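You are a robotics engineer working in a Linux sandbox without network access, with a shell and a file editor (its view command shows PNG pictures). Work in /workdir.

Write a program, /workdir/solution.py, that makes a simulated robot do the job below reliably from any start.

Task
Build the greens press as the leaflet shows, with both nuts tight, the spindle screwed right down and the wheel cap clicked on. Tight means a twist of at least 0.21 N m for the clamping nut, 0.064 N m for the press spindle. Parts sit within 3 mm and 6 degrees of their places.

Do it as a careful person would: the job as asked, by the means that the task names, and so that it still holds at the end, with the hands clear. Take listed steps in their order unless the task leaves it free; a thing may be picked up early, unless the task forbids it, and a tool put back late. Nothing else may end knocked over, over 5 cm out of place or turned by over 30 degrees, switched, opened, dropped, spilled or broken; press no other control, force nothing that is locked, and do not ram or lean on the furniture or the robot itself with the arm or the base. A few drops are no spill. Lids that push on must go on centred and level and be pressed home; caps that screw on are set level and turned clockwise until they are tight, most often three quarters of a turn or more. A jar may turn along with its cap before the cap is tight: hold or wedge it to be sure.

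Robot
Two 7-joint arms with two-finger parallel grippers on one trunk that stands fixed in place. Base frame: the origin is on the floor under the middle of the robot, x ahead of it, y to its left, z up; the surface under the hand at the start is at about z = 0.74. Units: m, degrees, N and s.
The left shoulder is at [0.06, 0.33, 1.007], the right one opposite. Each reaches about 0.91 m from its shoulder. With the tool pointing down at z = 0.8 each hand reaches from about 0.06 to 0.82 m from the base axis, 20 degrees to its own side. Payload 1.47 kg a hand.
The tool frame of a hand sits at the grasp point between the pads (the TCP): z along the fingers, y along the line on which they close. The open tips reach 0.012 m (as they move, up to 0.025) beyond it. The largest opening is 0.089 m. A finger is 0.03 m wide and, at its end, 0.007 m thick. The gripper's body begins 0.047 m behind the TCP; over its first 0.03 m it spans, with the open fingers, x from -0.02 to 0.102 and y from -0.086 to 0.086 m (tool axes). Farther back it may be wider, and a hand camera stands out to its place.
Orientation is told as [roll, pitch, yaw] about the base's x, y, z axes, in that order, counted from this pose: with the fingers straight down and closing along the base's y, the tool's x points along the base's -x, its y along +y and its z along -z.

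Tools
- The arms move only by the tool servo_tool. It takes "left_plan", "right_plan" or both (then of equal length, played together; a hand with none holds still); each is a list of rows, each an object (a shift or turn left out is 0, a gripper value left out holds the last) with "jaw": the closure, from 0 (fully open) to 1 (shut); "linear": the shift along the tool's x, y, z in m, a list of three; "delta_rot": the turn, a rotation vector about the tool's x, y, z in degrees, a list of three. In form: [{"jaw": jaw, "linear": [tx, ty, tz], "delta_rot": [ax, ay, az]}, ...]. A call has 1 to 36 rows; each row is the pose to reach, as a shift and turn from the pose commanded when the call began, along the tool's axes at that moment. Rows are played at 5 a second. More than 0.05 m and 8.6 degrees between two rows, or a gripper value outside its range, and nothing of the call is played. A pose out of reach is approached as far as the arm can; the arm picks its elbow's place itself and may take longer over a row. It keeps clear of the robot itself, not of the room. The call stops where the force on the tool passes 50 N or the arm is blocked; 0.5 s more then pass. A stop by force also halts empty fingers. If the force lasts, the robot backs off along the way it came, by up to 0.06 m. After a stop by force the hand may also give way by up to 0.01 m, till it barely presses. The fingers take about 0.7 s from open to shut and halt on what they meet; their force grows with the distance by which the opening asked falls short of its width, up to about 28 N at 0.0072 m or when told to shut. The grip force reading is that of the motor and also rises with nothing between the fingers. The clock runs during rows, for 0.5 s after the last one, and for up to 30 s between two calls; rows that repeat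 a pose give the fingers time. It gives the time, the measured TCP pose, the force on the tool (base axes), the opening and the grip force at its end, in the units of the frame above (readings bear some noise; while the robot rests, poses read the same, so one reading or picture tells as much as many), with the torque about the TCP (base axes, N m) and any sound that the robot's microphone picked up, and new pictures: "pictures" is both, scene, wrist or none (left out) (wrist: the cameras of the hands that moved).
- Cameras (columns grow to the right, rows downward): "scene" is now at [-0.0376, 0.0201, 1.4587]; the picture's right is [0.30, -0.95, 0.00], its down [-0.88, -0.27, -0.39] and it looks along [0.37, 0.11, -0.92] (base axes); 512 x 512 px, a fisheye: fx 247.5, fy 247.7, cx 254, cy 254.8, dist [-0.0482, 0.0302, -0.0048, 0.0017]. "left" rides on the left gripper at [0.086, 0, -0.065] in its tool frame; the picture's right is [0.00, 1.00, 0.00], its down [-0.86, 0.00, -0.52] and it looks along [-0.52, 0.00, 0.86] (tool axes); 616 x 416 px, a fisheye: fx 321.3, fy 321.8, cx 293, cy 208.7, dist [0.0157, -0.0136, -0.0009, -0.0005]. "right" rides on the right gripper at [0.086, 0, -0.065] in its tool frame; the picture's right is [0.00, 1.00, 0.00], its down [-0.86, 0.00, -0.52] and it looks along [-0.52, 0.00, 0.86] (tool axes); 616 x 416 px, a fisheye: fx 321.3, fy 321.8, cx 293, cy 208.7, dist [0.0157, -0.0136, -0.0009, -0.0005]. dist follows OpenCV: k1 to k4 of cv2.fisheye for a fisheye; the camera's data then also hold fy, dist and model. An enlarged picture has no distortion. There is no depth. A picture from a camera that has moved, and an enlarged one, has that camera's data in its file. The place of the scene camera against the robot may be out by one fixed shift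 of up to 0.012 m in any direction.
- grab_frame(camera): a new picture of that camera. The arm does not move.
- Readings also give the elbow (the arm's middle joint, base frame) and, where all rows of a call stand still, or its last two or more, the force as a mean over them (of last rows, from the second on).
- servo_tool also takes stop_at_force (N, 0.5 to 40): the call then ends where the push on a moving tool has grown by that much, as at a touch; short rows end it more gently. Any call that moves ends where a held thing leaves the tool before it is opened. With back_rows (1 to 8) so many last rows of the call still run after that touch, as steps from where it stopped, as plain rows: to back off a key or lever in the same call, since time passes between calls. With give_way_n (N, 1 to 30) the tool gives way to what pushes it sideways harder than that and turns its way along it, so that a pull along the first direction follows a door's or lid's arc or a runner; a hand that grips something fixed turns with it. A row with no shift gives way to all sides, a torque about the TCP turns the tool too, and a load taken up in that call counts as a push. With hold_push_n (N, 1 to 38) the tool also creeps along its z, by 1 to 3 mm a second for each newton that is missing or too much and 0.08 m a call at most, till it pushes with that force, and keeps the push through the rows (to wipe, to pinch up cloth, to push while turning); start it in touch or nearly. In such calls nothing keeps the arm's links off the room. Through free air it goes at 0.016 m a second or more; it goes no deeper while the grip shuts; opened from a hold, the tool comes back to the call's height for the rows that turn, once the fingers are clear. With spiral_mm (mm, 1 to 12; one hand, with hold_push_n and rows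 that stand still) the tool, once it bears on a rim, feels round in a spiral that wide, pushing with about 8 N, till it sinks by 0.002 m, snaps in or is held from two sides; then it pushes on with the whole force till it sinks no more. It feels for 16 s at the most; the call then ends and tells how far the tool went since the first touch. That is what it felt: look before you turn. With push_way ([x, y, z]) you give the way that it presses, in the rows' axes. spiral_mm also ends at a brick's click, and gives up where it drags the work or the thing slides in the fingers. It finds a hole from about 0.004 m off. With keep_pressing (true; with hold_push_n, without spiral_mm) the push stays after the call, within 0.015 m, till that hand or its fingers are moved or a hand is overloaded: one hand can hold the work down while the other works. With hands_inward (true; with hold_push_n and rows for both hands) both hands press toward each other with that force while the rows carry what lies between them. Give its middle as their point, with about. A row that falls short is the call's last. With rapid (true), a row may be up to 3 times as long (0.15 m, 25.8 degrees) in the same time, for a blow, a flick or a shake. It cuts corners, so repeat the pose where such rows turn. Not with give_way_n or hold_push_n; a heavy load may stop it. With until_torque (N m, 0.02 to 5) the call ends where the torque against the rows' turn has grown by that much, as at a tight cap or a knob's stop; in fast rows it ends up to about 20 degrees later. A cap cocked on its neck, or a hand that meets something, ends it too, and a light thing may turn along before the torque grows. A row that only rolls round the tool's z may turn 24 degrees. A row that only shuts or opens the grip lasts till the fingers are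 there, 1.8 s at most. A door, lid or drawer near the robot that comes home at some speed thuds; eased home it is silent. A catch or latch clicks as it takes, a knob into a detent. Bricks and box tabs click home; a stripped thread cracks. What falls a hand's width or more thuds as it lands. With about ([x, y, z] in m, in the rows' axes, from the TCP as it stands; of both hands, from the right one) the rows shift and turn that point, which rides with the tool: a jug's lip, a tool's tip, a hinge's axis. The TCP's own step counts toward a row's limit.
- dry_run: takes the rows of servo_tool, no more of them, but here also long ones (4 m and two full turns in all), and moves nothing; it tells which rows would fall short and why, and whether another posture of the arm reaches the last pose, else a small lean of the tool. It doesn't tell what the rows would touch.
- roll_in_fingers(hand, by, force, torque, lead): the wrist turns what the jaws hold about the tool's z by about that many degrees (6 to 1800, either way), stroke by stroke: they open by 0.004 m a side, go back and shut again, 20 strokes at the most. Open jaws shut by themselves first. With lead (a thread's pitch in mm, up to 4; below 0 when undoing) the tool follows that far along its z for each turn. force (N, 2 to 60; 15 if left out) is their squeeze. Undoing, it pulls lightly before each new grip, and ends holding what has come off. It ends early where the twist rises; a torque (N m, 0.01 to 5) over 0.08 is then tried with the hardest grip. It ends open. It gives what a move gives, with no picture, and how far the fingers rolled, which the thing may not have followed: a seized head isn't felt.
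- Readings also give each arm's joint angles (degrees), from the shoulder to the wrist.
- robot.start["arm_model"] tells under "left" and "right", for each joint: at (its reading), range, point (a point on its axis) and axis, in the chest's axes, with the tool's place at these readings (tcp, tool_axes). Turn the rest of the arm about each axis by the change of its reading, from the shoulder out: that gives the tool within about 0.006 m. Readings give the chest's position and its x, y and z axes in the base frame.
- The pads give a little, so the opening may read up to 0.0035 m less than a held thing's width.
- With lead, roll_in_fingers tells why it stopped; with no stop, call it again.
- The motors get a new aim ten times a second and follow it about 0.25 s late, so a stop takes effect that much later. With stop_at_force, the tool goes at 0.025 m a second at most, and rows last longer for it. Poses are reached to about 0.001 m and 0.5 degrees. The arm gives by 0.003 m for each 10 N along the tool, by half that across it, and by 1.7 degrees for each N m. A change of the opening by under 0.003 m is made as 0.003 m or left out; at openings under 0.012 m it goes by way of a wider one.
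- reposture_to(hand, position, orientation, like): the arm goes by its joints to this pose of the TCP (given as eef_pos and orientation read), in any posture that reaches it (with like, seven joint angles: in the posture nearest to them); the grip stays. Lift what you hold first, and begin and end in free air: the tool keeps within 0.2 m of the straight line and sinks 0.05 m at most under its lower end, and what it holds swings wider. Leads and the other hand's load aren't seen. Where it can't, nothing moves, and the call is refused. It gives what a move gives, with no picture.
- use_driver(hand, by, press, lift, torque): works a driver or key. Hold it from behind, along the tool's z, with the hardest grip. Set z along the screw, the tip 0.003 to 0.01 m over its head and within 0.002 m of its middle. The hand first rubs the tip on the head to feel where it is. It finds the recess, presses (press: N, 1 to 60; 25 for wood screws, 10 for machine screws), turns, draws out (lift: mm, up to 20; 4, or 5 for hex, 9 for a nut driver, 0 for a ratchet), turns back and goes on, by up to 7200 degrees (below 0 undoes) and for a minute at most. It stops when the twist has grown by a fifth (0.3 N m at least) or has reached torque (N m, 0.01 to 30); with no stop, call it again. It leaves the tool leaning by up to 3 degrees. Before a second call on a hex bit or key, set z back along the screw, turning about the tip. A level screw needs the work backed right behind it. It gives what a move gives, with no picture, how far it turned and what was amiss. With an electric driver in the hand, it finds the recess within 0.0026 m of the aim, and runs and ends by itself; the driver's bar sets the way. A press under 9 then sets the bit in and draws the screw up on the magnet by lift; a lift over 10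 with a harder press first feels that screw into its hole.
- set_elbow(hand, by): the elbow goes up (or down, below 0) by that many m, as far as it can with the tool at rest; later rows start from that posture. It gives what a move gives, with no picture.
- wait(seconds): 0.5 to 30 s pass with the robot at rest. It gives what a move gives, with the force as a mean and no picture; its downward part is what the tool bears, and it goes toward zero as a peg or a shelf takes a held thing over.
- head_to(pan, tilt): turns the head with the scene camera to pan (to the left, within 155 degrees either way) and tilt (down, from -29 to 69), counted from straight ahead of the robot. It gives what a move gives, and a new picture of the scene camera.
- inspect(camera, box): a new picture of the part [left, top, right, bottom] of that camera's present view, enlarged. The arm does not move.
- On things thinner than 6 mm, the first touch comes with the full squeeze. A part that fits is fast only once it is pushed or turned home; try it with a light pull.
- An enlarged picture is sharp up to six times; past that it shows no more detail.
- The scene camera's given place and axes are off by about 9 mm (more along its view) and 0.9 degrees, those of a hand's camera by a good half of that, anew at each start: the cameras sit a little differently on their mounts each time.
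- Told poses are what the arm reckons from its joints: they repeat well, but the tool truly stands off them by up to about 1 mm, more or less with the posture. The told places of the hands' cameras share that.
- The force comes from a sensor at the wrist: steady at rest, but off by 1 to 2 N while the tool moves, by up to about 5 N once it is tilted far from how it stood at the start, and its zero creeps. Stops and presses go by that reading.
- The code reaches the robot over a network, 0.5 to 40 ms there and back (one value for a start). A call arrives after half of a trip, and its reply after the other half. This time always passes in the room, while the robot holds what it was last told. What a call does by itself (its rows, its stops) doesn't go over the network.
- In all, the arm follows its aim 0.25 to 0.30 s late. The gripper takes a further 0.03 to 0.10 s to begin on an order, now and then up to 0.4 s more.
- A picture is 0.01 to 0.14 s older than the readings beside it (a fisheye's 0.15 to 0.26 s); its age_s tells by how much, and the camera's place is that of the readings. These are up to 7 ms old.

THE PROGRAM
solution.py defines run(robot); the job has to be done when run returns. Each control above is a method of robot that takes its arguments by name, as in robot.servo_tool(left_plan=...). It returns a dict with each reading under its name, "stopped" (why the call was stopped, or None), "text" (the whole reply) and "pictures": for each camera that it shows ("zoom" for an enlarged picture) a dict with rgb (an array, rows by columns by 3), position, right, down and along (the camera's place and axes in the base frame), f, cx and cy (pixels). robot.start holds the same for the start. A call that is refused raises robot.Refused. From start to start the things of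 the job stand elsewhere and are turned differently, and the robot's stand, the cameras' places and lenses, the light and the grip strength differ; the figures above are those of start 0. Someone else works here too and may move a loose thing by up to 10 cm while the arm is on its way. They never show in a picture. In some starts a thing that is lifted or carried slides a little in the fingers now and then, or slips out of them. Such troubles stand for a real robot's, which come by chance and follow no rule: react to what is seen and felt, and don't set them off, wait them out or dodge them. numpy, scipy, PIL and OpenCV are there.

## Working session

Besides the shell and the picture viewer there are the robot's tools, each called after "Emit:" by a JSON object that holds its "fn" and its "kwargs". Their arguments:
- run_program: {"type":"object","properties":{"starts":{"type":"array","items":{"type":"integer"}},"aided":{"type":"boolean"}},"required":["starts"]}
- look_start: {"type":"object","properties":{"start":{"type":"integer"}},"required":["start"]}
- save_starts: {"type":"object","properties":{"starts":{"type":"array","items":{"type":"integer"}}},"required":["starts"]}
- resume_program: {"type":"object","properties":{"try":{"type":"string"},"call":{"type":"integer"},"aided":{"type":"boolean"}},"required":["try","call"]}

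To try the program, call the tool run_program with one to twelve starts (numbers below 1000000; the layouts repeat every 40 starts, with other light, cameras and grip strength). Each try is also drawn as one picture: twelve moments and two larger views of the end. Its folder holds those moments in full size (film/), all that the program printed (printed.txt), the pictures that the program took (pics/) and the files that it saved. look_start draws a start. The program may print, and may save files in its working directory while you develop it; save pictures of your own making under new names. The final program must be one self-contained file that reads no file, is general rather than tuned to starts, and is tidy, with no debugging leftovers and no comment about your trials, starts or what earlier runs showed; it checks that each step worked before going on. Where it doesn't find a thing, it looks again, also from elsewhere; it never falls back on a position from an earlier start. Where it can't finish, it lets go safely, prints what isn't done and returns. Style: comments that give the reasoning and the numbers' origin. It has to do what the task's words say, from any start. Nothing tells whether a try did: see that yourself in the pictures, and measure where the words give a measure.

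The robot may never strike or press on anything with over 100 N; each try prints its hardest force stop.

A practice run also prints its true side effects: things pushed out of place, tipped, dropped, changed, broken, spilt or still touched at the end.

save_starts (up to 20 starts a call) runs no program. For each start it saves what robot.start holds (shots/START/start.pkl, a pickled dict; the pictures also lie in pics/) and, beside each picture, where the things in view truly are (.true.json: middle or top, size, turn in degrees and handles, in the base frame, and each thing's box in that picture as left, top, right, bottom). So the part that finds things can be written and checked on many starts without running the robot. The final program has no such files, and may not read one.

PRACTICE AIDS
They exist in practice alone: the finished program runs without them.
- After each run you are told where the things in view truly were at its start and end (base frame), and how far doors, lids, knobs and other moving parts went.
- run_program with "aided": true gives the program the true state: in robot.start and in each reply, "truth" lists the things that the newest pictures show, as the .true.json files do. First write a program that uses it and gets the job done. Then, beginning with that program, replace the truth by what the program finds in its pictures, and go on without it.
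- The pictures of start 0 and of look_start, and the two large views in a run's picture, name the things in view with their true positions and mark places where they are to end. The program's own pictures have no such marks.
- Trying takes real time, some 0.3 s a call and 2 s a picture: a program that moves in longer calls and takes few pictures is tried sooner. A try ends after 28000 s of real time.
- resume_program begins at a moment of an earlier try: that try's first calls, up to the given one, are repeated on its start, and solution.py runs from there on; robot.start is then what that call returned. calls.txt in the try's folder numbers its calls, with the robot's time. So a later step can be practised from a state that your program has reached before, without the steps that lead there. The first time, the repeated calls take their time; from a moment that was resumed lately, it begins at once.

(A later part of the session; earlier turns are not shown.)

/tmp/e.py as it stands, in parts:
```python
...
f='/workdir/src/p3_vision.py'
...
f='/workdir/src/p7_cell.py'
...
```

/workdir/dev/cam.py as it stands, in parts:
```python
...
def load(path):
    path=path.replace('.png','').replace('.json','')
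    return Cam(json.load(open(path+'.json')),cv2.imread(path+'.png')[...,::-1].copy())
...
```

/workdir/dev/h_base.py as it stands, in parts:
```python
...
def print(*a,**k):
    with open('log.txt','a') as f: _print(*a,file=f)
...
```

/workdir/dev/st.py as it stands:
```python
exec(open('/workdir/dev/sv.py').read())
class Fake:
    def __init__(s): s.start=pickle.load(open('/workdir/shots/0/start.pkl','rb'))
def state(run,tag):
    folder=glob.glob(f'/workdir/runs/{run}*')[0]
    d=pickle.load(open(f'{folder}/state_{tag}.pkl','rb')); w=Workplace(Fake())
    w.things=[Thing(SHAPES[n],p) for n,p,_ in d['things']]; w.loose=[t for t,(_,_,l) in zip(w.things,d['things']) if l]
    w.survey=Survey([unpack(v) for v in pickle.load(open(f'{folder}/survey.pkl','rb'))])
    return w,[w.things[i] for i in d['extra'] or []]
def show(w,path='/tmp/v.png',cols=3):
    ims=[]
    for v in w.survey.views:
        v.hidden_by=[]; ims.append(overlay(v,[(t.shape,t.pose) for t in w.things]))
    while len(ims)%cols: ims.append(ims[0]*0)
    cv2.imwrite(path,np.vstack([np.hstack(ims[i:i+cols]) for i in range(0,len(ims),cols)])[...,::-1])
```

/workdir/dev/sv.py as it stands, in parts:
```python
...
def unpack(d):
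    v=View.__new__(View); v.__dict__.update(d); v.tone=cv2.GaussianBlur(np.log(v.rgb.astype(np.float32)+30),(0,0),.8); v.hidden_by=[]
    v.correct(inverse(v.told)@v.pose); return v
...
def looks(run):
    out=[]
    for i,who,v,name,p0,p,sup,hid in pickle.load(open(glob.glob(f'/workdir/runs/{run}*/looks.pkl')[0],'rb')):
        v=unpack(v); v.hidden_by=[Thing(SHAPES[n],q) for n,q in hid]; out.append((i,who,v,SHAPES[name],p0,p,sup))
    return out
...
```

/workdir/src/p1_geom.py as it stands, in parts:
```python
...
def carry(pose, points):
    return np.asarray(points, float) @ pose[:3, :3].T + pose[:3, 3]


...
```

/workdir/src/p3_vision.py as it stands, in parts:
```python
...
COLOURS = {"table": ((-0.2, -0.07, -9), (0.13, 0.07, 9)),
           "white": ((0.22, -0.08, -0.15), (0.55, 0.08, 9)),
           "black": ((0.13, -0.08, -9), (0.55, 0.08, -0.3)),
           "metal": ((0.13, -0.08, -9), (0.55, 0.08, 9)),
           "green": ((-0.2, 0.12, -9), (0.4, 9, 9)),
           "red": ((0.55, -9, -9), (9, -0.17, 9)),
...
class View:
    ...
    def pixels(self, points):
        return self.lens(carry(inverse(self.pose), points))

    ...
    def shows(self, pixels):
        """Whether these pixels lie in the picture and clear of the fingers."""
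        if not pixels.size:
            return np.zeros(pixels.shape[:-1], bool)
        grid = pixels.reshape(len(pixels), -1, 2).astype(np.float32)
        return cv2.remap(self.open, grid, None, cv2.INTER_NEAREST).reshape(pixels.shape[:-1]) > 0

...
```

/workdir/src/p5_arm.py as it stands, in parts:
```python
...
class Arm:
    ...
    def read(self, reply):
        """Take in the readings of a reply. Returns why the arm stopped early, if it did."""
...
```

```bash
cd /workdir; for s in 200 202 204 205 208 209; do echo "=========== $s"; grep -B7 -A1 "servo.*held thing left" runs/038_start$s/log.txt | grep -v "^Mishap" | cut -c1-200; done
```

```text
=========== 200
  o15 let_go dish [-0.3 -1.9 0.0|0.0 0.0 -0.0] 0.62
  off [0.2 -1.3 0.0|0.0 0.0 -165.0]
STATE 0 call 183
=== step 1 cross trivet t491 call 183
 move cross trivet left [0.376 0.611 0.74 ] [38.  0. -0.] [-44.   0.  -0.] roomy last 0.0s call 183
  o16 sight trivet [1.2 0.9 0.0|0.0 0.0 -0.3] 0.76
  o17 take trivet [-0.3 -0.1 0.0|-0.0 0.0 -0.4] 0.69
   #194 servo l {} z79.9 F [0.5, 0.1, 0.5] w 0.0 stopped in row 5 (left hand): the held thing left the tool; the commanded pose is now the measured one 
TROUBLE the left hand didn't arrive: stopped in row 5 (left hand): the held thing left the tool; the commanded pose is now the measured one
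--
  o23 let_go trivet [-1.5 1.9 0.0|0.0 0.0 -0.1] 0.78
  off [-0.2 1.2 0.0|0.0 0.0 179.9]
STATE 1 call 243
=== step 2 strainer cup t618 call 243
 move strainer cup left [0.353 0.411 0.74 ] [30.  0. -0.] [-59.   0.  -0.] roomy last 0.2s call 243
  o24 sight cup [-1.4 -1.2 0.0|0.0 0.0 -0.0] 0.76
  o25 take cup [-0.3 0.7 0.0|-0.0 0.0 0.0] 0.85
   #253 servo l {} z124.3 F [0.7, 0.0, 0.5] w 0.0 stopped in row 8 (left hand): the held thing left the tool; the commanded pose is now the measured one 
TROUBLE the left hand didn't arrive: stopped in row 8 (left hand): the held thing left the tool; the commanded pose is now the measured one
=========== 202
  o21 let_go plate [0.1 -0.2 0.0|0.0 0.0 0.0] 0.86
  off [0.3 0.5 0.0|-0.0 -0.0 -75.0]
STATE 3 call 166
=== step 4 long sleeve t461 call 166
 move long sleeve left [0.748 0.543 0.748] [30. 30. -0.] [29. 30. -0.] roomy last 0.2s call 166
  o22 sight sleeve [-0.9 0.2 0.0|0.0 0.0 0.0] 0.97
  o23 take sleeve [-0.1 0.1 0.0|0.0 0.0 0.0] 0.85
   #176 servo l {} z213.2 F [0.5, 0.9, 0.3] w 0.0 stopped in row 9 (left hand): the held thing left the tool; the commanded pose is now the measured one 
TROUBLE the left hand didn't arrive: stopped in row 9 (left hand): the held thing left the tool; the commanded pose is now the measured one
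--
  top press spindle -0.4 (seat 112.1)
  o105 square z110.9 yaw 50.8 0.84
STATE 15 call 612
=== step 16 hand wheel t2173 call 612
 move hand wheel left [ 0.424 -0.048  0.74 ] [-87.   0.  -0.] [-39.   0.  -0.] roomy last 0.0s call 612
  o106 sight wheel [-0.8 0.1 0.0|0.0 0.0 -0.1] 0.97
  o107 take wheel [0.3 0.1 0.0|0.0 -0.0 -0.2] 0.99
   #622 servo l {} z262.0 F [0.4, 0.1, 0.2] w 0.0 stopped in row 13 (left hand): the held thing left the tool; the commanded pose is now the measured one 
TROUBLE the left hand didn't arrive: stopped in row 13 (left hand): the held thing left the tool; the commanded pose is now the measured one
=========== 204
  o26 let_go sleeve [-0.1 0.7 0.0|0.0 0.0 -0.0] 0.98
  off [-0.1 0.6 0.0|-0.0 0.0 -60.0]
STATE 4 call 185
=== step 5 long sleeve t499 call 185
 move long sleeve left [0.667 0.651 0.748] [45. 30. -0.] [-60.  30.  -0.] roomy last 0.4s call 185
  o27 sight sleeve [-0.5 -0.8 0.0|0.0 0.0 -0.0] 0.96
  o28 take sleeve [-0.3 0.2 0.0|0.0 0.0 0.0] 0.82
   #195 servo l {} z225.1 F [-0.2, 0.2, -0.3] w 0.0 stopped in row 13 (left hand): the held thing left the tool; the commanded pose is now the measured one 
TROUBLE the left hand didn't arrive: stopped in row 13 (left hand): the held thing left the tool; the commanded pose is now the measured one
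=========== 205
  o98 sight spindle [-0.6 0.6 0.0|0.0 0.0 0.1] 0.85
  o99 take spindle [0.0 0.6 0.0|-0.0 0.0 0.1] 0.93
   #530 servo l {'stop_at_force': 5} z79.4 F [2.0, 2.0, 0.9] w 0.0317 stopped in row 12 (left hand): FORCE;  
  o100 let_go spindle [0.5 -0.1 0.0|-0.0 0.0 -0.0] 0.82
 move press spindle left [0.441 0.11  0.74 ] [-30.  -0.  -0.] [-16.   0.  -0.] roomy last 0.1s call 535
  o101 sight spindle [-1.3 0.7 0.0|-0.0 0.0 -0.0] 0.89
  o102 take spindle [-0.3 0.6 0.0|-0.0 0.0 -0.0] 0.92
   #544 servo l {} z97.2 F [0.4, 0.8, 1.3] w 0.012 stopped in row 3 (left hand): the held thing left the tool; the commanded pose is now the measured one 
TROUBLE the press spindle didn't come along: stopped in row 3 (left hand): the held thing left the tool; the commanded pose is now the measured one
=========== 208
  o86 sight spindle [-0.5 2.7 0.0|0.0 -0.0 0.5] 0.77
  o87 take spindle [-0.2 1.2 0.0|0.0 -0.0 0.4] 0.73
   #478 servo r {'stop_at_force': 5} z70.8 F [-0.2, 0.4, 1.6] w 0.0308 stopped in row 11 (right hand): FORCE;  
  o88 let_go spindle [-4.2 -0.5 0.0|0.0 -0.0 -0.0] 0.88
 move press spindle left [ 0.446 -0.103  0.74 ] [-45.   0.  -0.] [-14.   0.  -0.] roomy last 0.1s call 483
  o89 sight spindle [3.5 1.4 0.0|0.0 -0.0 -0.0] 0.84
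  o90 take spindle [0.1 1.0 0.0|-0.0 -0.0 0.0] 0.74
   #493 servo l {} z97.5 F [0.0, -0.3, 0.1] w 0.0164 stopped in row 3 (left hand): the held thing left the tool; the commanded pose is now the measured one 
TROUBLE the press spindle didn't come along: stopped in row 3 (left hand): the held thing left the tool; the commanded pose is now the measured one
=========== 209
  o40 take spacer [0.0 -0.4 0.0|0.0 0.0 0.0] 0.97
   #246 servo r {'stop_at_force': 5} z30.1 F [0.8, -0.9, 0.9] w 0.0203 stopped in row 13 (right hand): FORCE;  
  o41 let_go spacer [-0.2 0.1 0.0|-0.0 0.0 -0.0] 0.90
 move short spacer left [0.456 0.096 0.74 ] [-30.  -0.  -0.] [-4.  0. -0.] roomy last 0.1s call 251
   #254 repos r {'position': [0.3293, -0.5501, 1.0997], 'orientation': [0.1, 0.1, 140.0], 'like': [0, -25, 0, 120, 0, 85, 0]} z360.0 F [0.1, -0.4, 0.2] w 0.0887  
  o42 sight spacer [-1.8 0.9 0.0|0.0 -0.0 0.0] 0.91
  o43 take spacer [-0.8 0.7 0.0|-0.0 0.0 -0.0] 0.89
   #264 servo l {} z155.9 F [0.3, 0.1, -0.9] w 0.0 heard: thud | stopped in row 4 (left hand): the held thing left the tool; the commanded pose is now the measured one 
TROUBLE the left hand didn't arrive: stopped in row 4 (left hand): the held thing left the tool; the commanded pose is now the measured one
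```

```bash
cd /workdir; for s in 200 202 204 205 207 208 209 212 213 214; do echo "== $s: $(grep -c SLID runs/038_start$s/log.txt)"; grep -B1 SLID runs/038_start$s/log.txt | grep -v '^--' | paste - - | awk '{$1=$1};1' | cut -c1-150; done
```

```text
== 200: 2
o5 feel_load dish [-0.7 0.5 0.0|0.0 -0.0 -0.0] 0.73 SLID [-0.1 0.1 0.7|-0.4 -0.3 -0.0] 0.54 w4.5
o21 feel_load trivet [-1.7 1.1 0.0|0.0 -0.0 -0.0] 0.76 SLID [-0.2 -0.2 1.4|-0.5 -0.6 -0.0] 0.75 w12.0
== 202: 5
o5 feel_load dish [-1.5 0.2 0.0|0.0 0.0 0.2] 0.68 SLID [-0.0 0.0 -1.3|0.1 -0.0 -0.0] 0.64 w4.4
o10 feel_load trivet [-0.5 0.7 0.0|-0.0 -0.0 0.1] 0.76 SLID [0.1 0.0 1.1|-0.4 -0.7 -0.0] 0.75 w12.0
o15 feel_load cup [1.5 -0.8 0.0|0.0 -0.0 0.1] 0.76 SLID [0.0 0.0 -1.5|0.1 0.1 0.0] 0.65 w4.4
o27 feel_load sleeve [1.5 0.5 0.0|-0.0 -0.0 -0.1] 0.68 SLID [0.5 0.3 -7.9|0.2 -0.2 0.0] 0.81 w21.7
o33 feel_load sleeve [1.3 0.6 0.0|0.0 0.0 0.3] 0.63 SLID [0.3 1.1 -8.8|0.4 -0.1 0.0] 0.95 w22.0
== 204: 3
o5 feel_load dish [1.3 -2.0 0.0|-0.0 -0.0 -0.0] 0.67 SLID [-0.1 0.0 0.1|0.3 0.4 -0.0] 0.54 w4.2
o10 feel_load trivet [-0.8 -0.6 0.0|-0.0 -0.0 -0.0] 0.80 SLID [-0.1 -0.0 0.1|-0.1 -0.1 -0.0] 0.57 w12.2
o15 feel_load cup [1.4 -0.7 0.0|0.0 -0.0 -0.0] 0.82 SLID [0.0 0.7 -0.3|1.2 0.0 -0.0] 0.81 w4.6
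== 205: 8
o5 feel_load dish [0.7 -0.5 0.0|-0.0 -0.0 -0.0] 0.67 SLID [0.0 0.5 0.5|1.0 -0.4 -0.0] 0.72 w4.4
o18 feel_load trivet [-0.6 1.4 0.0|-0.0 0.0 -0.0] 0.76 SLID [0.1 0.3 1.0|0.2 0.1 -0.0] 0.72 w12.0
o23 feel_load cup [2.0 -0.2 0.0|-0.0 -0.0 -0.1] 0.71 SLID [-0.4 -0.1 -0.5|-0.3 0.5 0.0] 0.60 w3.9
o45 feel_load beam [0.8 0.6 0.0|-0.0 0.0 -0.0] 0.91 SLID [0.7 -0.0 0.5|-0.3 -1.1 0.0] 0.90 w40.0
o60 feel_load bush [3.8 -0.1 0.0|0.0 0.0 0.1] 0.88 SLID [-0.1 0.0 -4.0|-0.0 0.3 0.0] 0.88 w35.9
o83 feel_load nut [0.5 -0.7 0.0|-0.0 -0.0 -0.1] 0.94 SLID [0.2 -0.5 -0.2|-0.8 -0.6 -0.0] 0.68 w32.0
o114 feel_load wheel [2.1 0.1 0.0|0.0 -0.0 -0.1] 0.92 SLID [0.1 0.4 -2.7|0.3 -0.3 -0.0] 0.92 w22.9
o119 feel_load cap [0.6 -0.4 0.0|0.0 0.0 -0.0] 0.72 SLID [-1.5 0.1 -1.9|0.8 5.6 -0.0] 0.75 w23.7
== 207: 4
o5 feel_load dish [-0.8 -0.8 0.0|0.0 -0.0 0.0] 0.66 SLID [-0.2 0.4 -0.7|1.0 0.7 -0.0] 0.79 w3.2
o10 feel_load trivet [-1.3 -0.2 0.0|0.0 -0.0 0.1] 0.81 SLID [0.1 -0.1 1.2|-0.4 -0.7 -0.0] 0.63 w11.9
o15 feel_load cup [-1.1 1.7 0.0|0.0 0.0 0.0] 0.88 SLID [-0.4 0.0 0.6|0.1 0.6 0.0] 0.55 w4.3
o36 feel_load beam [0.7 0.9 0.0|0.0 -0.0 -0.0] 0.94 SLID [0.7 0.1 0.6|0.2 -1.2 0.0] 0.94 w40.0
== 208: 6
o5 feel_load dish [0.9 -0.4 0.0|0.0 0.0 0.0] 0.65 SLID [0.2 -0.3 -0.9|-0.7 -0.5 0.0] 0.62 w4.4
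o14 feel_load cup [2.7 -0.6 0.0|0.0 -0.0 0.2] 0.75 SLID [0.3 0.0 -2.3|0.2 -0.2 -0.0] 0.73 w4.4
o23 feel_load sleeve [1.3 -1.8 0.0|0.0 0.0 0.1] 0.62 SLID [0.4 -0.3 -13.3|-0.1 -0.1 -0.0] 0.70 w21.6
o37 feel_load beam [0.4 -0.7 0.0|0.0 0.0 -0.1] 0.92 SLID [0.4 -0.1 -0.3|0.2 -0.5 -0.0] 0.84 w40.0
o47 feel_load spacer [-2.5 1.5 0.0|0.0 -0.0 -0.0] 0.80 SLID [-0.1 0.1 2.5|0.4 0.1 0.0] 0.86 w20.4
o106 feel_load cap [0.4 -0.2 0.0|-0.0 -0.0 0.0] 0.78 SLID [-1.6 0.3 -1.6|1.0 6.1 0.0] 0.78 w23.6
== 209: 3
o5 feel_load dish [2.3 -1.6 0.0|0.0 0.0 -0.0] 0.69 SLID [0.2 -0.2 -1.0|-0.8 -0.8 -0.0] 0.67 w4.1
o10 feel_load trivet [-0.1 -1.0 0.0|0.0 -0.0 -0.1] 0.67 SLID [-0.1 -0.3 -0.8|-1.5 -1.1 0.0] 0.52 w11.9
o36 feel_load beam [0.6 0.5 0.0|0.0 0.0 -0.1] 0.94 SLID [0.4 -0.0 0.7|0.3 -0.4 -0.0] 0.95 w40.0
== 212: 2
o13 feel_load cup [-0.7 -3.1 0.0|0.0 -0.0 -0.0] 0.84 SLID [0.0 -0.6 -0.9|-0.8 -0.0 -0.0] 0.66 w4.4
o18 feel_load cup [-0.3 -2.1 0.0|-0.0 0.0 -0.0] 0.84 SLID [0.2 -0.7 -0.4|-0.8 -0.3 -0.0] 0.64 w4.4
== 213: 4
o5 feel_load dish [0.7 -2.0 0.0|0.0 0.0 0.1] 0.67 SLID [-0.1 0.1 -0.2|0.4 0.2 -0.0] 0.71 w4.3
o10 feel_load dish [-2.1 -0.1 0.0|0.0 0.0 -0.0] 0.70 SLID [-0.1 0.1 -0.3|0.4 0.3 -0.0] 0.72 w4.3
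o19 feel_load cup [1.5 -0.7 0.0|0.0 -0.0 0.1] 0.77 SLID [0.1 0.1 -1.8|0.2 -0.1 0.0] 0.77 w3.6
o65 feel_load beam [0.2 0.9 0.0|-0.0 -0.0 -0.1] 0.93 SLID [0.1 0.2 0.2|0.2 -0.1 0.0] 0.96 w40.0
== 214: 4
o5 feel_load dish [1.5 -1.4 0.0|-0.0 -0.0 0.0] 0.67 SLID [-0.0 0.2 0.2|1.0 0.1 0.0] 0.71 w4.4
o10 feel_load dish [1.7 1.2 0.0|0.0 -0.0 0.0] 0.62 SLID [-0.2 0.2 -0.5|0.8 0.9 -0.0] 0.64 w3.9
o19 feel_load cup [1.9 -0.1 0.0|-0.0 0.0 0.1] 0.76 SLID [-0.6 0.6 -3.4|0.7 0.7 -0.0] 0.60 w4.4
o58 feel_load bush [0.8 -0.1 0.0|-0.0 -0.0 -0.1] 0.92 SLID [-0.1 -0.1 -1.0|-0.0 -0.2 0.0] 0.92 w35.9
```

```bash
cd /workdir; for s in 209 214; do echo "=========== $s"; grep -m1 "found press spindle" runs/038_start$s/log.txt; grep -m1 "found spindle block" runs/038_start$s/log.txt; sed -n '/=== step 15/,$p' runs/038_start$s/log.txt | grep -v -E "^Mishap|found (cross|hand|wheel|drip|leaf)|repos" | cut -c1-170; done; echo ==== 202; sed -n '/=== step 16/,$p' runs/038_start202/log.txt | grep -v -E "^Mishap|found (wheel)|repos" | cut -c1-170 | head -30
```

```text
=========== 209
  found press spindle (array([ 0.609, -0.15 ,  0.747]), 80, -153) 0.68 0.33 0.27
  found spindle block (array([ 0.676, -0.22 ,  0.74 ]), 0, -1) 0.95
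=== step 15 press spindle t1795 call 531
 move press spindle right [ 0.61  -0.15   0.747] [28. 40. -0.] [195. -40.  -0.] roomy stage [0.435  0.1125] 2.7s call 531
  o90 sight spindle [5.6 -9.8 0.0|-0.0 -0.0 8.4] 0.29
TROUBLE the press spindle isn't where it was
=== step 15 press spindle t1807 call 540
  o91 look_for spindle [-0.2 -5.2 0.0|0.0 0.0 -0.0] 0.19
  found press spindle None 0.53 0.36 0.35
  found press spindle (array([0.697, 0.853, 0.747]), 80, 97) 0.67 0.39 0.36
 move press spindle left [0.697 0.853 0.747] [-3. 44. 14.] [-0.  0. 10.] roomy stage [0.435  0.0613] 25.2s call 588
  o92 sight spindle [-3.7 10.8 0.0|0.0 0.0 -7.4] 0.21
TROUBLE the press spindle isn't where it was
=== step 15 press spindle t1941 call 596
  o93 look_for spindle [-0.7 -5.6 0.0|0.0 0.0 -0.0] 0.19
  found press spindle None 0.68 0.34 0.32
  found press spindle None 0.66 0.40 0.32
  found press spindle (array([0.44 , 0.942, 0.747]), 80, -79) 0.69 0.40 0.38
 move press spindle left [0.44  0.942 0.747] [-79. -30.  -0.] [-15.  50.  -0.] roomy stage [0.435  0.1125] 2.1s call 665
  o94 sight spindle [-5.6 -0.6 0.0|0.0 0.0 3.2] 0.31
TROUBLE the press spindle isn't where it was
=== step 15 press spindle t2095 call 673
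  o95 look_for spindle [-0.1 1.7 0.0|0.0 0.0 -0.0] 0.23
  found press spindle None 0.63 0.35 0.35
  found press spindle None 0.66 0.37 0.35
  found press spindle (array([ 0.796, -0.052,  0.74 ]), 0, 0) 0.70 0.38 0.37
 move press spindle left [ 0.796 -0.052  0.74 ] [-30.  30.  -0.] [-4. 30. -0.] roomy last 0.1s call 744
  o96 sight spindle [6.2 9.5 0.0|0.0 0.0 -0.0] 0.51
 move press spindle right [ 0.802 -0.043  0.74 ] [-0. 40. -0.] [60. 40. -0.] roomy stage [0.435  0.1125] 1.0s call 748
  o97 sight spindle [4.9 2.9 0.0|0.0 0.0 0.0] 0.56
   #756 servo r {'stop_at_force': 5} z82.8 F [1.3, -0.3, -0.2] w 0.0476 stopped in row 12 (right hand): FORCE;  
TROUBLE the fingers shut to 0 mm on the press spindle
=== step 15 press spindle t2267 call 761
 move press spindle right [ 0.807 -0.04   0.74 ] [ 0. 40. -0.] [60. 40. -0.] roomy stage [0.435  0.1125] 0.9s call 761
  o98 sight spindle [5.4 -0.7 0.0|0.0 0.0 -0.0] 0.56
   #766 servo r {'stop_at_force': 5} z84.5 F [1.2, -0.6, -0.2] w 0.0476 stopped in row 12 (right hand): FORCE;  
TROUBLE the fingers met something on their way to the press spindle
=== step 15 press spindle t2275 call 770
 move press spindle right [ 0.812 -0.041  0.74 ] [-0. 50. -0.] [45. 50. -0.] roomy stage [0.435  0.1125] 1.0s call 770
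  o99 sight spindle [3.9 2.0 0.0|0.0 0.0 0.0] 0.48
TROUBLE the fingers shut to 0 mm on the press spindle
TROUBLE it went wrong too often
Not done: press spindle, hand wheel, wheel cap.
calls 782 t2287 jmax [168.  88. 165. 156.  92. 121. 175.]
=========== 214
  found press spindle (array([ 0.587, -0.311,  0.747]), 80, 60) 0.68 0.41 0.33
  found spindle block (array([ 0.677, -0.269,  0.74 ]), 0, 0) 0.77
=== step 15 press spindle t1587 call 509
 move press spindle right [ 0.587 -0.311  0.747] [-30.   0.  10.] [45.  0. 10.] roomy stage [0.4937 0.0563] 30.6s call 509
  o92 sight spindle [-8.3 2.2 0.0|-0.0 0.0 7.9] 0.41
TROUBLE the press spindle isn't where it was
=== step 15 press spindle t1641 call 517
  o93 look_for spindle [0.1 -5.5 0.0|0.0 0.0 -0.0] 0.29
  found press spindle None 0.68 0.33 0.33
  found press spindle (array([0.696, 0.892, 0.747]), 80, 91) 0.56 0.45 0.37
TROUBLE no hand can take the press spindle to its place
=== step 15 press spindle t1853 call 569
  o94 look_for spindle [0.4 -5.3 0.0|0.0 0.0 0.0] 0.27
  found press spindle None 0.62 0.42 0.41
  found press spindle (array([0.697, 0.808, 0.747]), 80, 98) 0.66 0.37 0.37
 move press spindle left [0.697 0.808 0.747] [ 3. 29. 12.] [-45.   0.  10.] roomy stage [0.4213 0.0563] 26.8s call 618
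  o95 sight spindle [-7.5 9.7 0.0|0.0 -0.0 -4.1] 0.32
TROUBLE the press spindle isn't where it was
=== step 15 press spindle t1988 call 626
  o96 look_for spindle [0.5 -5.1 0.0|0.0 0.0 -0.0] 0.29
  found press spindle None 0.62 0.41 0.38
  found press spindle None 0.62 0.47 0.42
  found press spindle (array([0.441, 0.834, 0.74 ]), 0, 0) 0.62 0.40 0.38
 move press spindle left [0.441 0.834 0.74 ] [60.  0. -0.] [-17.   0.  -0.] roomy last 0.1s call 699
  o97 sight spindle [-0.6 -1.8 0.0|0.0 0.0 -0.0] 0.14
TROUBLE the press spindle isn't where it was
=== step 15 press spindle t2139 call 708
  o98 look_for spindle [-0.6 -4.6 0.0|0.0 0.0 0.0] 0.29
  found press spindle None 0.64 0.44 0.35
  found press spindle (array([0.696, 0.87 , 0.747]), 80, 94) 0.60 0.43 0.41
 move press spindle left [0.696 0.87  0.747] [-12.  59.  19.] [-45.   0.  10.] roomy stage [0.4213 0.0563] 26.6s call 753
  o99 sight spindle [-3.0 -7.8 0.0|0.0 0.0 -3.9] 0.24
TROUBLE the press spindle isn't where it was
=== step 15 press spindle t2274 call 762
  o100 look_for spindle [0.6 -5.6 0.0|0.0 0.0 0.0] 0.28
  found press spindle None 0.65 0.41 0.35
  found press spindle (array([0.513, 0.741, 0.747]), 80, 0) 0.63 0.41 0.40
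 move press spindle left [0.513 0.741 0.747] [ 5. -9. 15.] [-30.  70.  -0.] roomy stage [0.4575 0.0925] 2.1s call 812
  o101 sight spindle [-6.5 -5.1 0.0|0.0 0.0 8.1] 0.47
 move press spindle left [0.507 0.736 0.747] [14. -9. 15.] [-30.  70.  -0.] roomy stage [0.4575 0.0925] 2.0s call 817
  o102 sight spindle [9.0 8.8 0.0|-0.0 0.0 7.0] 0.45
TROUBLE the press spindle isn't where it was
TROUBLE it went wrong too often
Not done: press spindle, hand wheel, wheel cap.
calls 825 t2385 jmax [124.  90. 164. 150.  62.  98. 159.]
==== 202
=== step 16 hand wheel t2173 call 612
 move hand wheel left [ 0.424 -0.048  0.74 ] [-87.   0.  -0.] [-39.   0.  -0.] roomy last 0.0s call 612
  o106 sight wheel [-0.8 0.1 0.0|0.0 0.0 -0.1] 0.97
  o107 take wheel [0.3 0.1 0.0|0.0 -0.0 -0.2] 0.99
   #622 servo l {} z262.0 F [0.4, 0.1, 0.2] w 0.0 stopped in row 13 (left hand): the held thing left the tool; the commanded pose is now the measured one 
TROUBLE the left hand didn't arrive: stopped in row 13 (left hand): the held thing left the tool; the commanded pose is now the measured one
=== step 16 hand wheel t2189 call 626
  o108 look_for wheel [-5.1 -5.9 0.0|0.0 0.0 30.6] 0.14
  found hand wheel (array([0.458, 0.027, 0.74 ]), 0, 30) 0.60
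  found press spindle None 0.43 0.36 0.29
  found press spindle (array([0.697, 0.892, 0.747]), 80, 95) 0.40 0.38 0.32
 move hand wheel left [0.458 0.027 0.74 ] [-60.   0.  -0.] [-39.   0.  -0.] roomy last 0.0s call 672
  o109 sight wheel [-0.9 1.0 0.0|0.0 0.0 -0.1] 0.40
TROUBLE the hand wheel isn't where it was
=== step 16 hand wheel t2291 call 679
  o110 look_for wheel [2.0 -0.4 0.0|0.0 0.0 3.4] 0.14
  found hand wheel None 0.49
  found press spindle None 0.37 0.30 0.26
  found hand wheel (array([0.458, 0.026, 0.74 ]), 0, 30) 0.67
  found press spindle (array([0.698, 0.805, 0.747]), 80, 98) 0.39 0.37 0.32
 move hand wheel left [0.458 0.026 0.74 ] [-60.   0.  -0.] [-39.   0.  -0.] roomy last 0.0s call 724
  o111 sight wheel [-1.6 1.9 0.0|0.0 0.0 0.1] 0.42
TROUBLE the hand wheel isn't where it was
=== step 16 hand wheel t2393 call 731
  o112 look_for wheel [-5.1 -1.4 0.0|0.0 0.0 30.1] 0.12
  found hand wheel None 0.56
  found press spindle None 0.32 0.32 0.30
  found hand wheel None 0.72
  found press spindle (array([0.697, 0.806, 0.747]), 80, 97) 0.37 0.35 0.33
  found hand wheel (array([0.458, 0.026, 0.74 ]), 0, 30) 0.77
```

```bash
cd /workdir; python3 - <<'EOF'
import cv2,numpy as np,glob
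def im(r,i):
    a=cv2.imread('runs/038_start%d/o%03d.jpg'%(r,i)); H=420
    a=cv2.resize(a,None,fx=H/max(a.shape[:2]),fy=H/max(a.shape[:2]),interpolation=cv2.INTER_AREA)
    return np.pad(a,((0,H-a.shape[0]),(0,H-a.shape[1]),(0,0)))
L=[(202,109),(200,27),(204,30),(209,90),(209,92),(214,92),(209,96),(214,101)]
I=[im(*l) for l in L]
cv2.imwrite('/tmp/v.png',np.vstack([np.hstack(I[:4]),np.hstack(I[4:])]))
EOF
sed -n '/held thing/,$p' runs/038_start200/log.txt | grep -E "cup|trivet" | cut -c1-120 | head -30; sed -n '/held thing/,$p' runs/038_start204/log.txt | grep -E "sleeve" | cut -c1-120 | head -12;  sed -n '/held thing/,/STATE 4/p' runs/038_start202/log.txt | grep -E "sleeve" | cut -c1-120 | head
```

```text
=== step 1 cross trivet t505 call 198
  o18 look_for trivet [3.5 -2.7 0.0|0.0 0.0 -15.0] 0.06
  found strainer cup (array([0.353, 0.411, 0.74 ]), 0, 0) 0.53 0.11 0.05
  found cross trivet (array([0.38 , 0.599, 0.74 ]), 0, 32) 0.65 0.16 0.13
 move cross trivet left [0.38  0.599 0.74 ] [32.  0. -0.] [-44.   0.  -0.] roomy last 0.1s call 223
  o19 sight trivet [-1.8 -0.6 0.0|0.0 0.0 -0.1] 0.70
  o20 take trivet [-0.3 0.1 0.0|0.0 0.0 -0.3] 0.81
  o21 feel_load trivet [-1.7 1.1 0.0|0.0 -0.0 -0.0] 0.76
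  o23 let_go trivet [-1.5 1.9 0.0|0.0 0.0 -0.1] 0.78
=== step 2 strainer cup t618 call 243
 move strainer cup left [0.353 0.411 0.74 ] [30.  0. -0.] [-59.   0.  -0.] roomy last 0.2s call 243
  o24 sight cup [-1.4 -1.2 0.0|0.0 0.0 -0.0] 0.76
  o25 take cup [-0.3 0.7 0.0|-0.0 0.0 0.0] 0.85
=== step 2 strainer cup t633 call 257
  o26 look_for cup [5.6 -4.0 0.0|0.0 0.0 -0.0] 0.31
  found strainer cup (array([0.396, 0.323, 0.74 ]), 0, 0) 0.35 0.00
 move strainer cup left [0.396 0.323 0.74 ] [15.  0. -0.] [-59.   0.  -0.] roomy last 0.2s call 280
  o27 sight cup [0.1 -0.2 0.0|0.0 0.0 -0.0] 0.39
TROUBLE the strainer cup isn't where it was
Mishap: the strainer cup isn't where it was.
=== step 2 strainer cup t730 call 287
  o28 look_for cup [5.7 -4.1 0.0|0.0 0.0 0.0] 0.30
  found strainer cup None 0.31 0.14 0.01
  found strainer cup None 0.38 0.13 0.00
  found strainer cup (array([0.396, 0.319, 0.74 ]), 0, 0) 0.38 0.13 0.00
 move strainer cup left [0.396 0.319 0.74 ] [15.  0. -0.] [-59.   0.  -0.] roomy last 0.2s call 355
  o29 sight cup [-0.0 3.4 0.0|0.0 0.0 -0.0] 0.41
TROUBLE the strainer cup isn't where it was
Mishap: the strainer cup isn't where it was.
=== step 2 strainer cup t872 call 363
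=== step 5 long sleeve t513 call 199
  o29 look_for sleeve [4.6 4.5 0.0|0.0 0.0 -0.0] 0.54
  found long sleeve None 0.27 0.19 0.14
  found long sleeve (array([0.65 , 0.426, 0.748]), 0, 0) 0.27 0.24 0.22
 move long sleeve left [0.65  0.426 0.748] [15. 20. -0.] [-15.  20.  -0.] tight last 0.8s call 244
  o30 sight sleeve [-1.1 -9.3 0.0|0.0 0.0 -0.0] 0.22
TROUBLE the long sleeve isn't where it was
Mishap: the long sleeve isn't where it was.
=== step 5 long sleeve t637 call 251
  o31 look_for sleeve [4.2 4.5 0.0|0.0 0.0 0.0] 0.57
  found long sleeve None 0.18 0.15 0.13
  found long sleeve (array([0.674, 0.449, 0.748]), 0, 0) 0.24 0.24 0.17
=== step 4 long sleeve t475 call 180
  o24 look_for sleeve [6.1 4.8 0.0|0.0 0.0 0.0] 0.34
  found long sleeve (array([0.721, 0.591, 0.748]), 0, 0) 0.81 0.60 0.18
  found long sleeve (array([0.683, 0.38 , 0.748]), 0, 0) 0.60 0.18 0.17
 move long sleeve left [0.683 0.38  0.748] [30. 30. -0.] [29. 30. -0.] roomy last 0.7s call 206
  o25 sight sleeve [0.2 2.9 0.0|0.0 0.0 -0.0] 0.76
  o26 take sleeve [-1.5 -0.9 0.0|0.0 0.0 0.0] 0.65
  o27 feel_load sleeve [1.5 0.5 0.0|-0.0 -0.0 -0.1] 0.68
  o30 let_go sleeve [-0.7 -0.9 0.0|0.0 -0.0 0.0] 0.97
```

View /tmp/v.png

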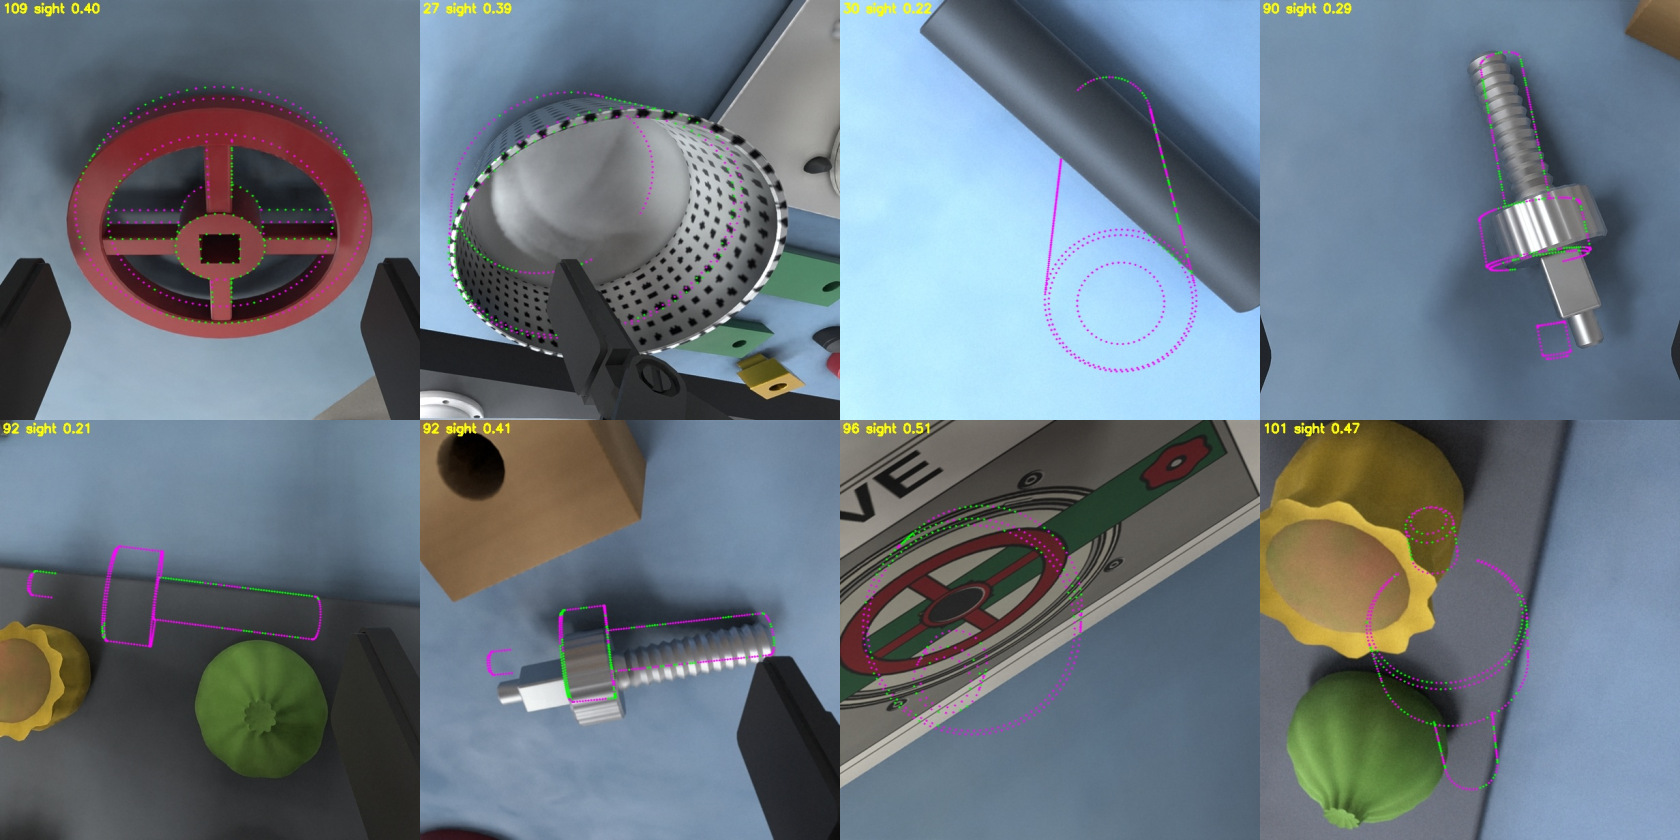

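```bash
cd /workdir; cat > /tmp/c.py <<'EOF'
exec(open('/workdir/dev/st.py').read())
def hue(v):
    red, green, blue = cv2.split(np.log(cv2.GaussianBlur(v.rgb.astype(np.float32), (0, 0), 0.7) + 12))
    return np.dstack([red - blue, green - (red + blue) / 2, (red + green + blue) / 3])
def ref(v):
    h=hue(v); t=h[...,0]<np.percentile(h[...,0],8)+.08; return np.median(h[t],axis=0)
for run in ('038_start205','038_start213','038_start207'):
    V=[unpack(v) for v in pickle.load(open(glob.glob(f'/workdir/runs/{run}/survey?.pkl')[0],'rb'))]
    print(run,[ref(v).round(2).tolist() for v in V][2:6]); R=np.median([ref(v) for v in V[2:6]],axis=0)
    out=[]
    for i,who,v,sh,p0,p,sup in looks(run):
        if who not in('sight','let_go') : continue
        px=v.pixels(carry(p,sh.body)); px=px[v.shows(px)].astype(int); h=hue(v)
        lo,hi=COLOURS[sh.colour]; f=lambda r:np.all(((h-r)[px[:,1],px[:,0]]>lo)&((h-r)[px[:,1],px[:,0]]<hi),axis=1).mean()
        out.append('%s%s %.2f/%.2f(%.1f)'%(who[0],sh.name.split()[-1],f(R),f(ref(v)),ref(v)[2]-R[2]))
    print(' '.join(out))
EOF
python3 /tmp/c.py
```

```text
038_start205 [[-0.20999999344348907, 0.019999999552965164, 5.090000152587891], [-0.20999999344348907, 0.029999999329447746, 5.019999980926514], [-0.20999999344348907, 0.029999999329447746, 4.920000076293945], [-0.2199999988079071, 0.029999999329447746, 4.929999828338623]]
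sdish 0.90/0.93(-0.2) ldish 0.77/0.99(-0.5) sdish 0.78/0.98(-0.5) ldish 0.79/0.99(-0.5) sdish 0.77/0.98(-0.5) ldish 0.75/0.99(-0.6) strivet 0.80/0.84(0.0) ltrivet 0.44/0.40(-0.1) scup 0.71/0.71(0.0) lcup 1.00/1.00(-0.0) splate 1.00/1.00(-0.0) lplate 0.69/0.00(-0.1) ssleeve 1.00/1.00(0.3) lsleeve 0.99/0.98(-0.1) ssleeve 0.98/1.00(0.4) lsleeve 0.93/0.88(-0.2) sbeam 1.00/1.00(0.1) lbeam 0.96/0.96(0.1) sspacer 0.67/0.47(0.1) lspacer 0.94/0.48(0.4) sspacer 0.87/0.90(-0.2) lspacer 0.91/0.81(0.1) sbush 0.99/0.97(-0.0) lbush 0.99/0.99(0.3) sbeam 0.96/0.96(-0.2) lbeam 0.96/0.96(0.1) swasher 0.86/0.79(0.1) lwasher 0.83/0.83(0.4) swasher 0.98/0.98(-0.0) lwasher 0.74/0.73(0.4) snut 0.98/0.98(0.0) lnut 0.98/0.98(0.3) snut 0.95/0.94(-0.2) lnut 0.94/0.94(0.1) sspindle 0.91/0.91(-0.1) lspindle 0.90/0.90(-0.0) sspindle 0.92/0.84(0.2) lspindle 1.00/1.00(0.0) sspindle 0.77/0.72(0.2) sspindle 0.74/0.70(0.2) lspindle 0.76/0.75(0.3) swheel 0.98/0.98(0.1) lwheel 0.93/0.93(0.2) scap 0.98/0.94(0.0) lcap 0.80/0.99(0.3)
038_start213 [[-0.33000001311302185, 0.029999999329447746, 4.829999923706055], [-0.33000001311302185, 0.029999999329447746, 4.889999866485596], [-0.3199999928474426, 0.029999999329447746, 4.78000020980835], [-0.33000001311302185, 0.029999999329447746, 4.769999980926514]]
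sdish 0.89/0.84(0.1) ldish 0.93/0.99(-0.3) sdish 0.94/0.99(-0.3) ldish 0.91/0.99(-0.3) strivet 0.97/0.95(0.0) ltrivet 0.77/0.79(0.1) scup 0.73/0.73(0.0) lcup 1.00/1.00(-0.1) splate 1.00/1.00(-0.2) lplate 0.81/0.00(-0.0) ssleeve 1.00/1.00(0.3) lsleeve 0.83/0.92(0.2) ssleeve 0.99/0.98(0.3) lsleeve 0.87/0.84(-0.1) sbeam 1.00/1.00(-0.2) lbeam 0.97/0.97(0.1) sspacer 0.54/0.45(0.0) lspacer 0.94/0.50(0.3) sspacer 0.86/0.69(0.2) lspacer 0.86/0.85(-0.1) sspacer 0.51/0.46(-0.0) lspacer 0.96/0.86(0.1) sbush 1.00/1.00(-0.1) lbush 1.00/1.00(0.2) sbeam 0.99/0.99(-0.2) lbeam 0.93/0.94(0.1) swasher 0.70/0.69(0.1) lwasher 0.80/0.80(0.4) swasher 0.98/0.98(-0.2) lwasher 0.93/0.93(0.0) snut 0.97/0.97(-0.1) lnut 0.99/0.99(0.4) snut 0.97/0.97(0.0) lnut 0.98/0.98(0.1) sspindle 0.99/0.98(0.2) lspindle 1.00/1.00(0.3) sspindle 0.79/0.75(0.3) lspindle 0.80/0.80(0.2) swheel 0.98/0.97(-0.1) lwheel 0.92/0.92(0.3) scap 0.92/0.85(0.1) lcap 0.85/1.00(0.2)
038_start207 [[-0.3400000035762787, 0.009999999776482582, 5.03000020980835], [-0.3400000035762787, 0.009999999776482582, 4.920000076293945], [-0.33000001311302185, 0.009999999776482582, 4.920000076293945], [-0.33000001311302185, 0.0, 4.889999866485596]]
sdish 0.91/0.89(0.1) ldish 0.93/0.91(0.1) strivet 0.97/0.97(0.0) ltrivet 1.00/0.86(-0.2) scup 0.73/0.73(0.2) lcup 0.99/0.98(0.3) splate 1.00/1.00(-0.1) lplate 0.62/0.00(-0.2) ssleeve 1.00/1.00(0.2) lsleeve 0.91/0.98(0.2) ssleeve 0.98/0.99(0.3) lsleeve 0.89/0.00(-0.4) sbeam 1.00/1.00(-0.2) lbeam 0.97/0.97(0.1) sspacer 0.98/0.98(0.0) lspacer 0.96/0.96(0.0) sspacer 0.72/0.63(0.1) lspacer 0.98/0.48(0.4) sspacer 0.77/0.79(-0.1) lspacer 0.91/0.86(0.1) sbush 1.00/1.00(-0.1) lbush 1.00/1.00(0.2) sbeam 0.99/0.99(-0.2) lbeam 0.93/0.93(-0.1) swasher 0.97/0.97(0.1) lwasher 0.97/0.98(-0.1) swasher 1.00/0.99(-0.0) lwasher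 0.80/0.80(0.2) swasher 0.97/0.97(0.3) lwasher 0.97/0.98(-0.0) swasher 0.99/0.99(-0.0) lwasher 0.81/0.81(0.1) snut 0.94/0.93(-0.1) lnut 0.95/0.95(0.3) snut 1.00/1.00(0.1) lnut 1.00/1.00(-0.1) snut 0.97/0.96(-0.1) lnut 0.98/0.98(0.1) sspindle 0.98/0.99(-0.1) lspindle 0.94/0.94(0.1) sspindle 0.80/0.79(0.0) lspindle 0.87/0.87(0.2) swheel 0.99/0.98(-0.0) lwheel 0.92/0.92(0.3) scap 0.99/0.99(0.1) lcap 1.00/1.00(0.2)
```

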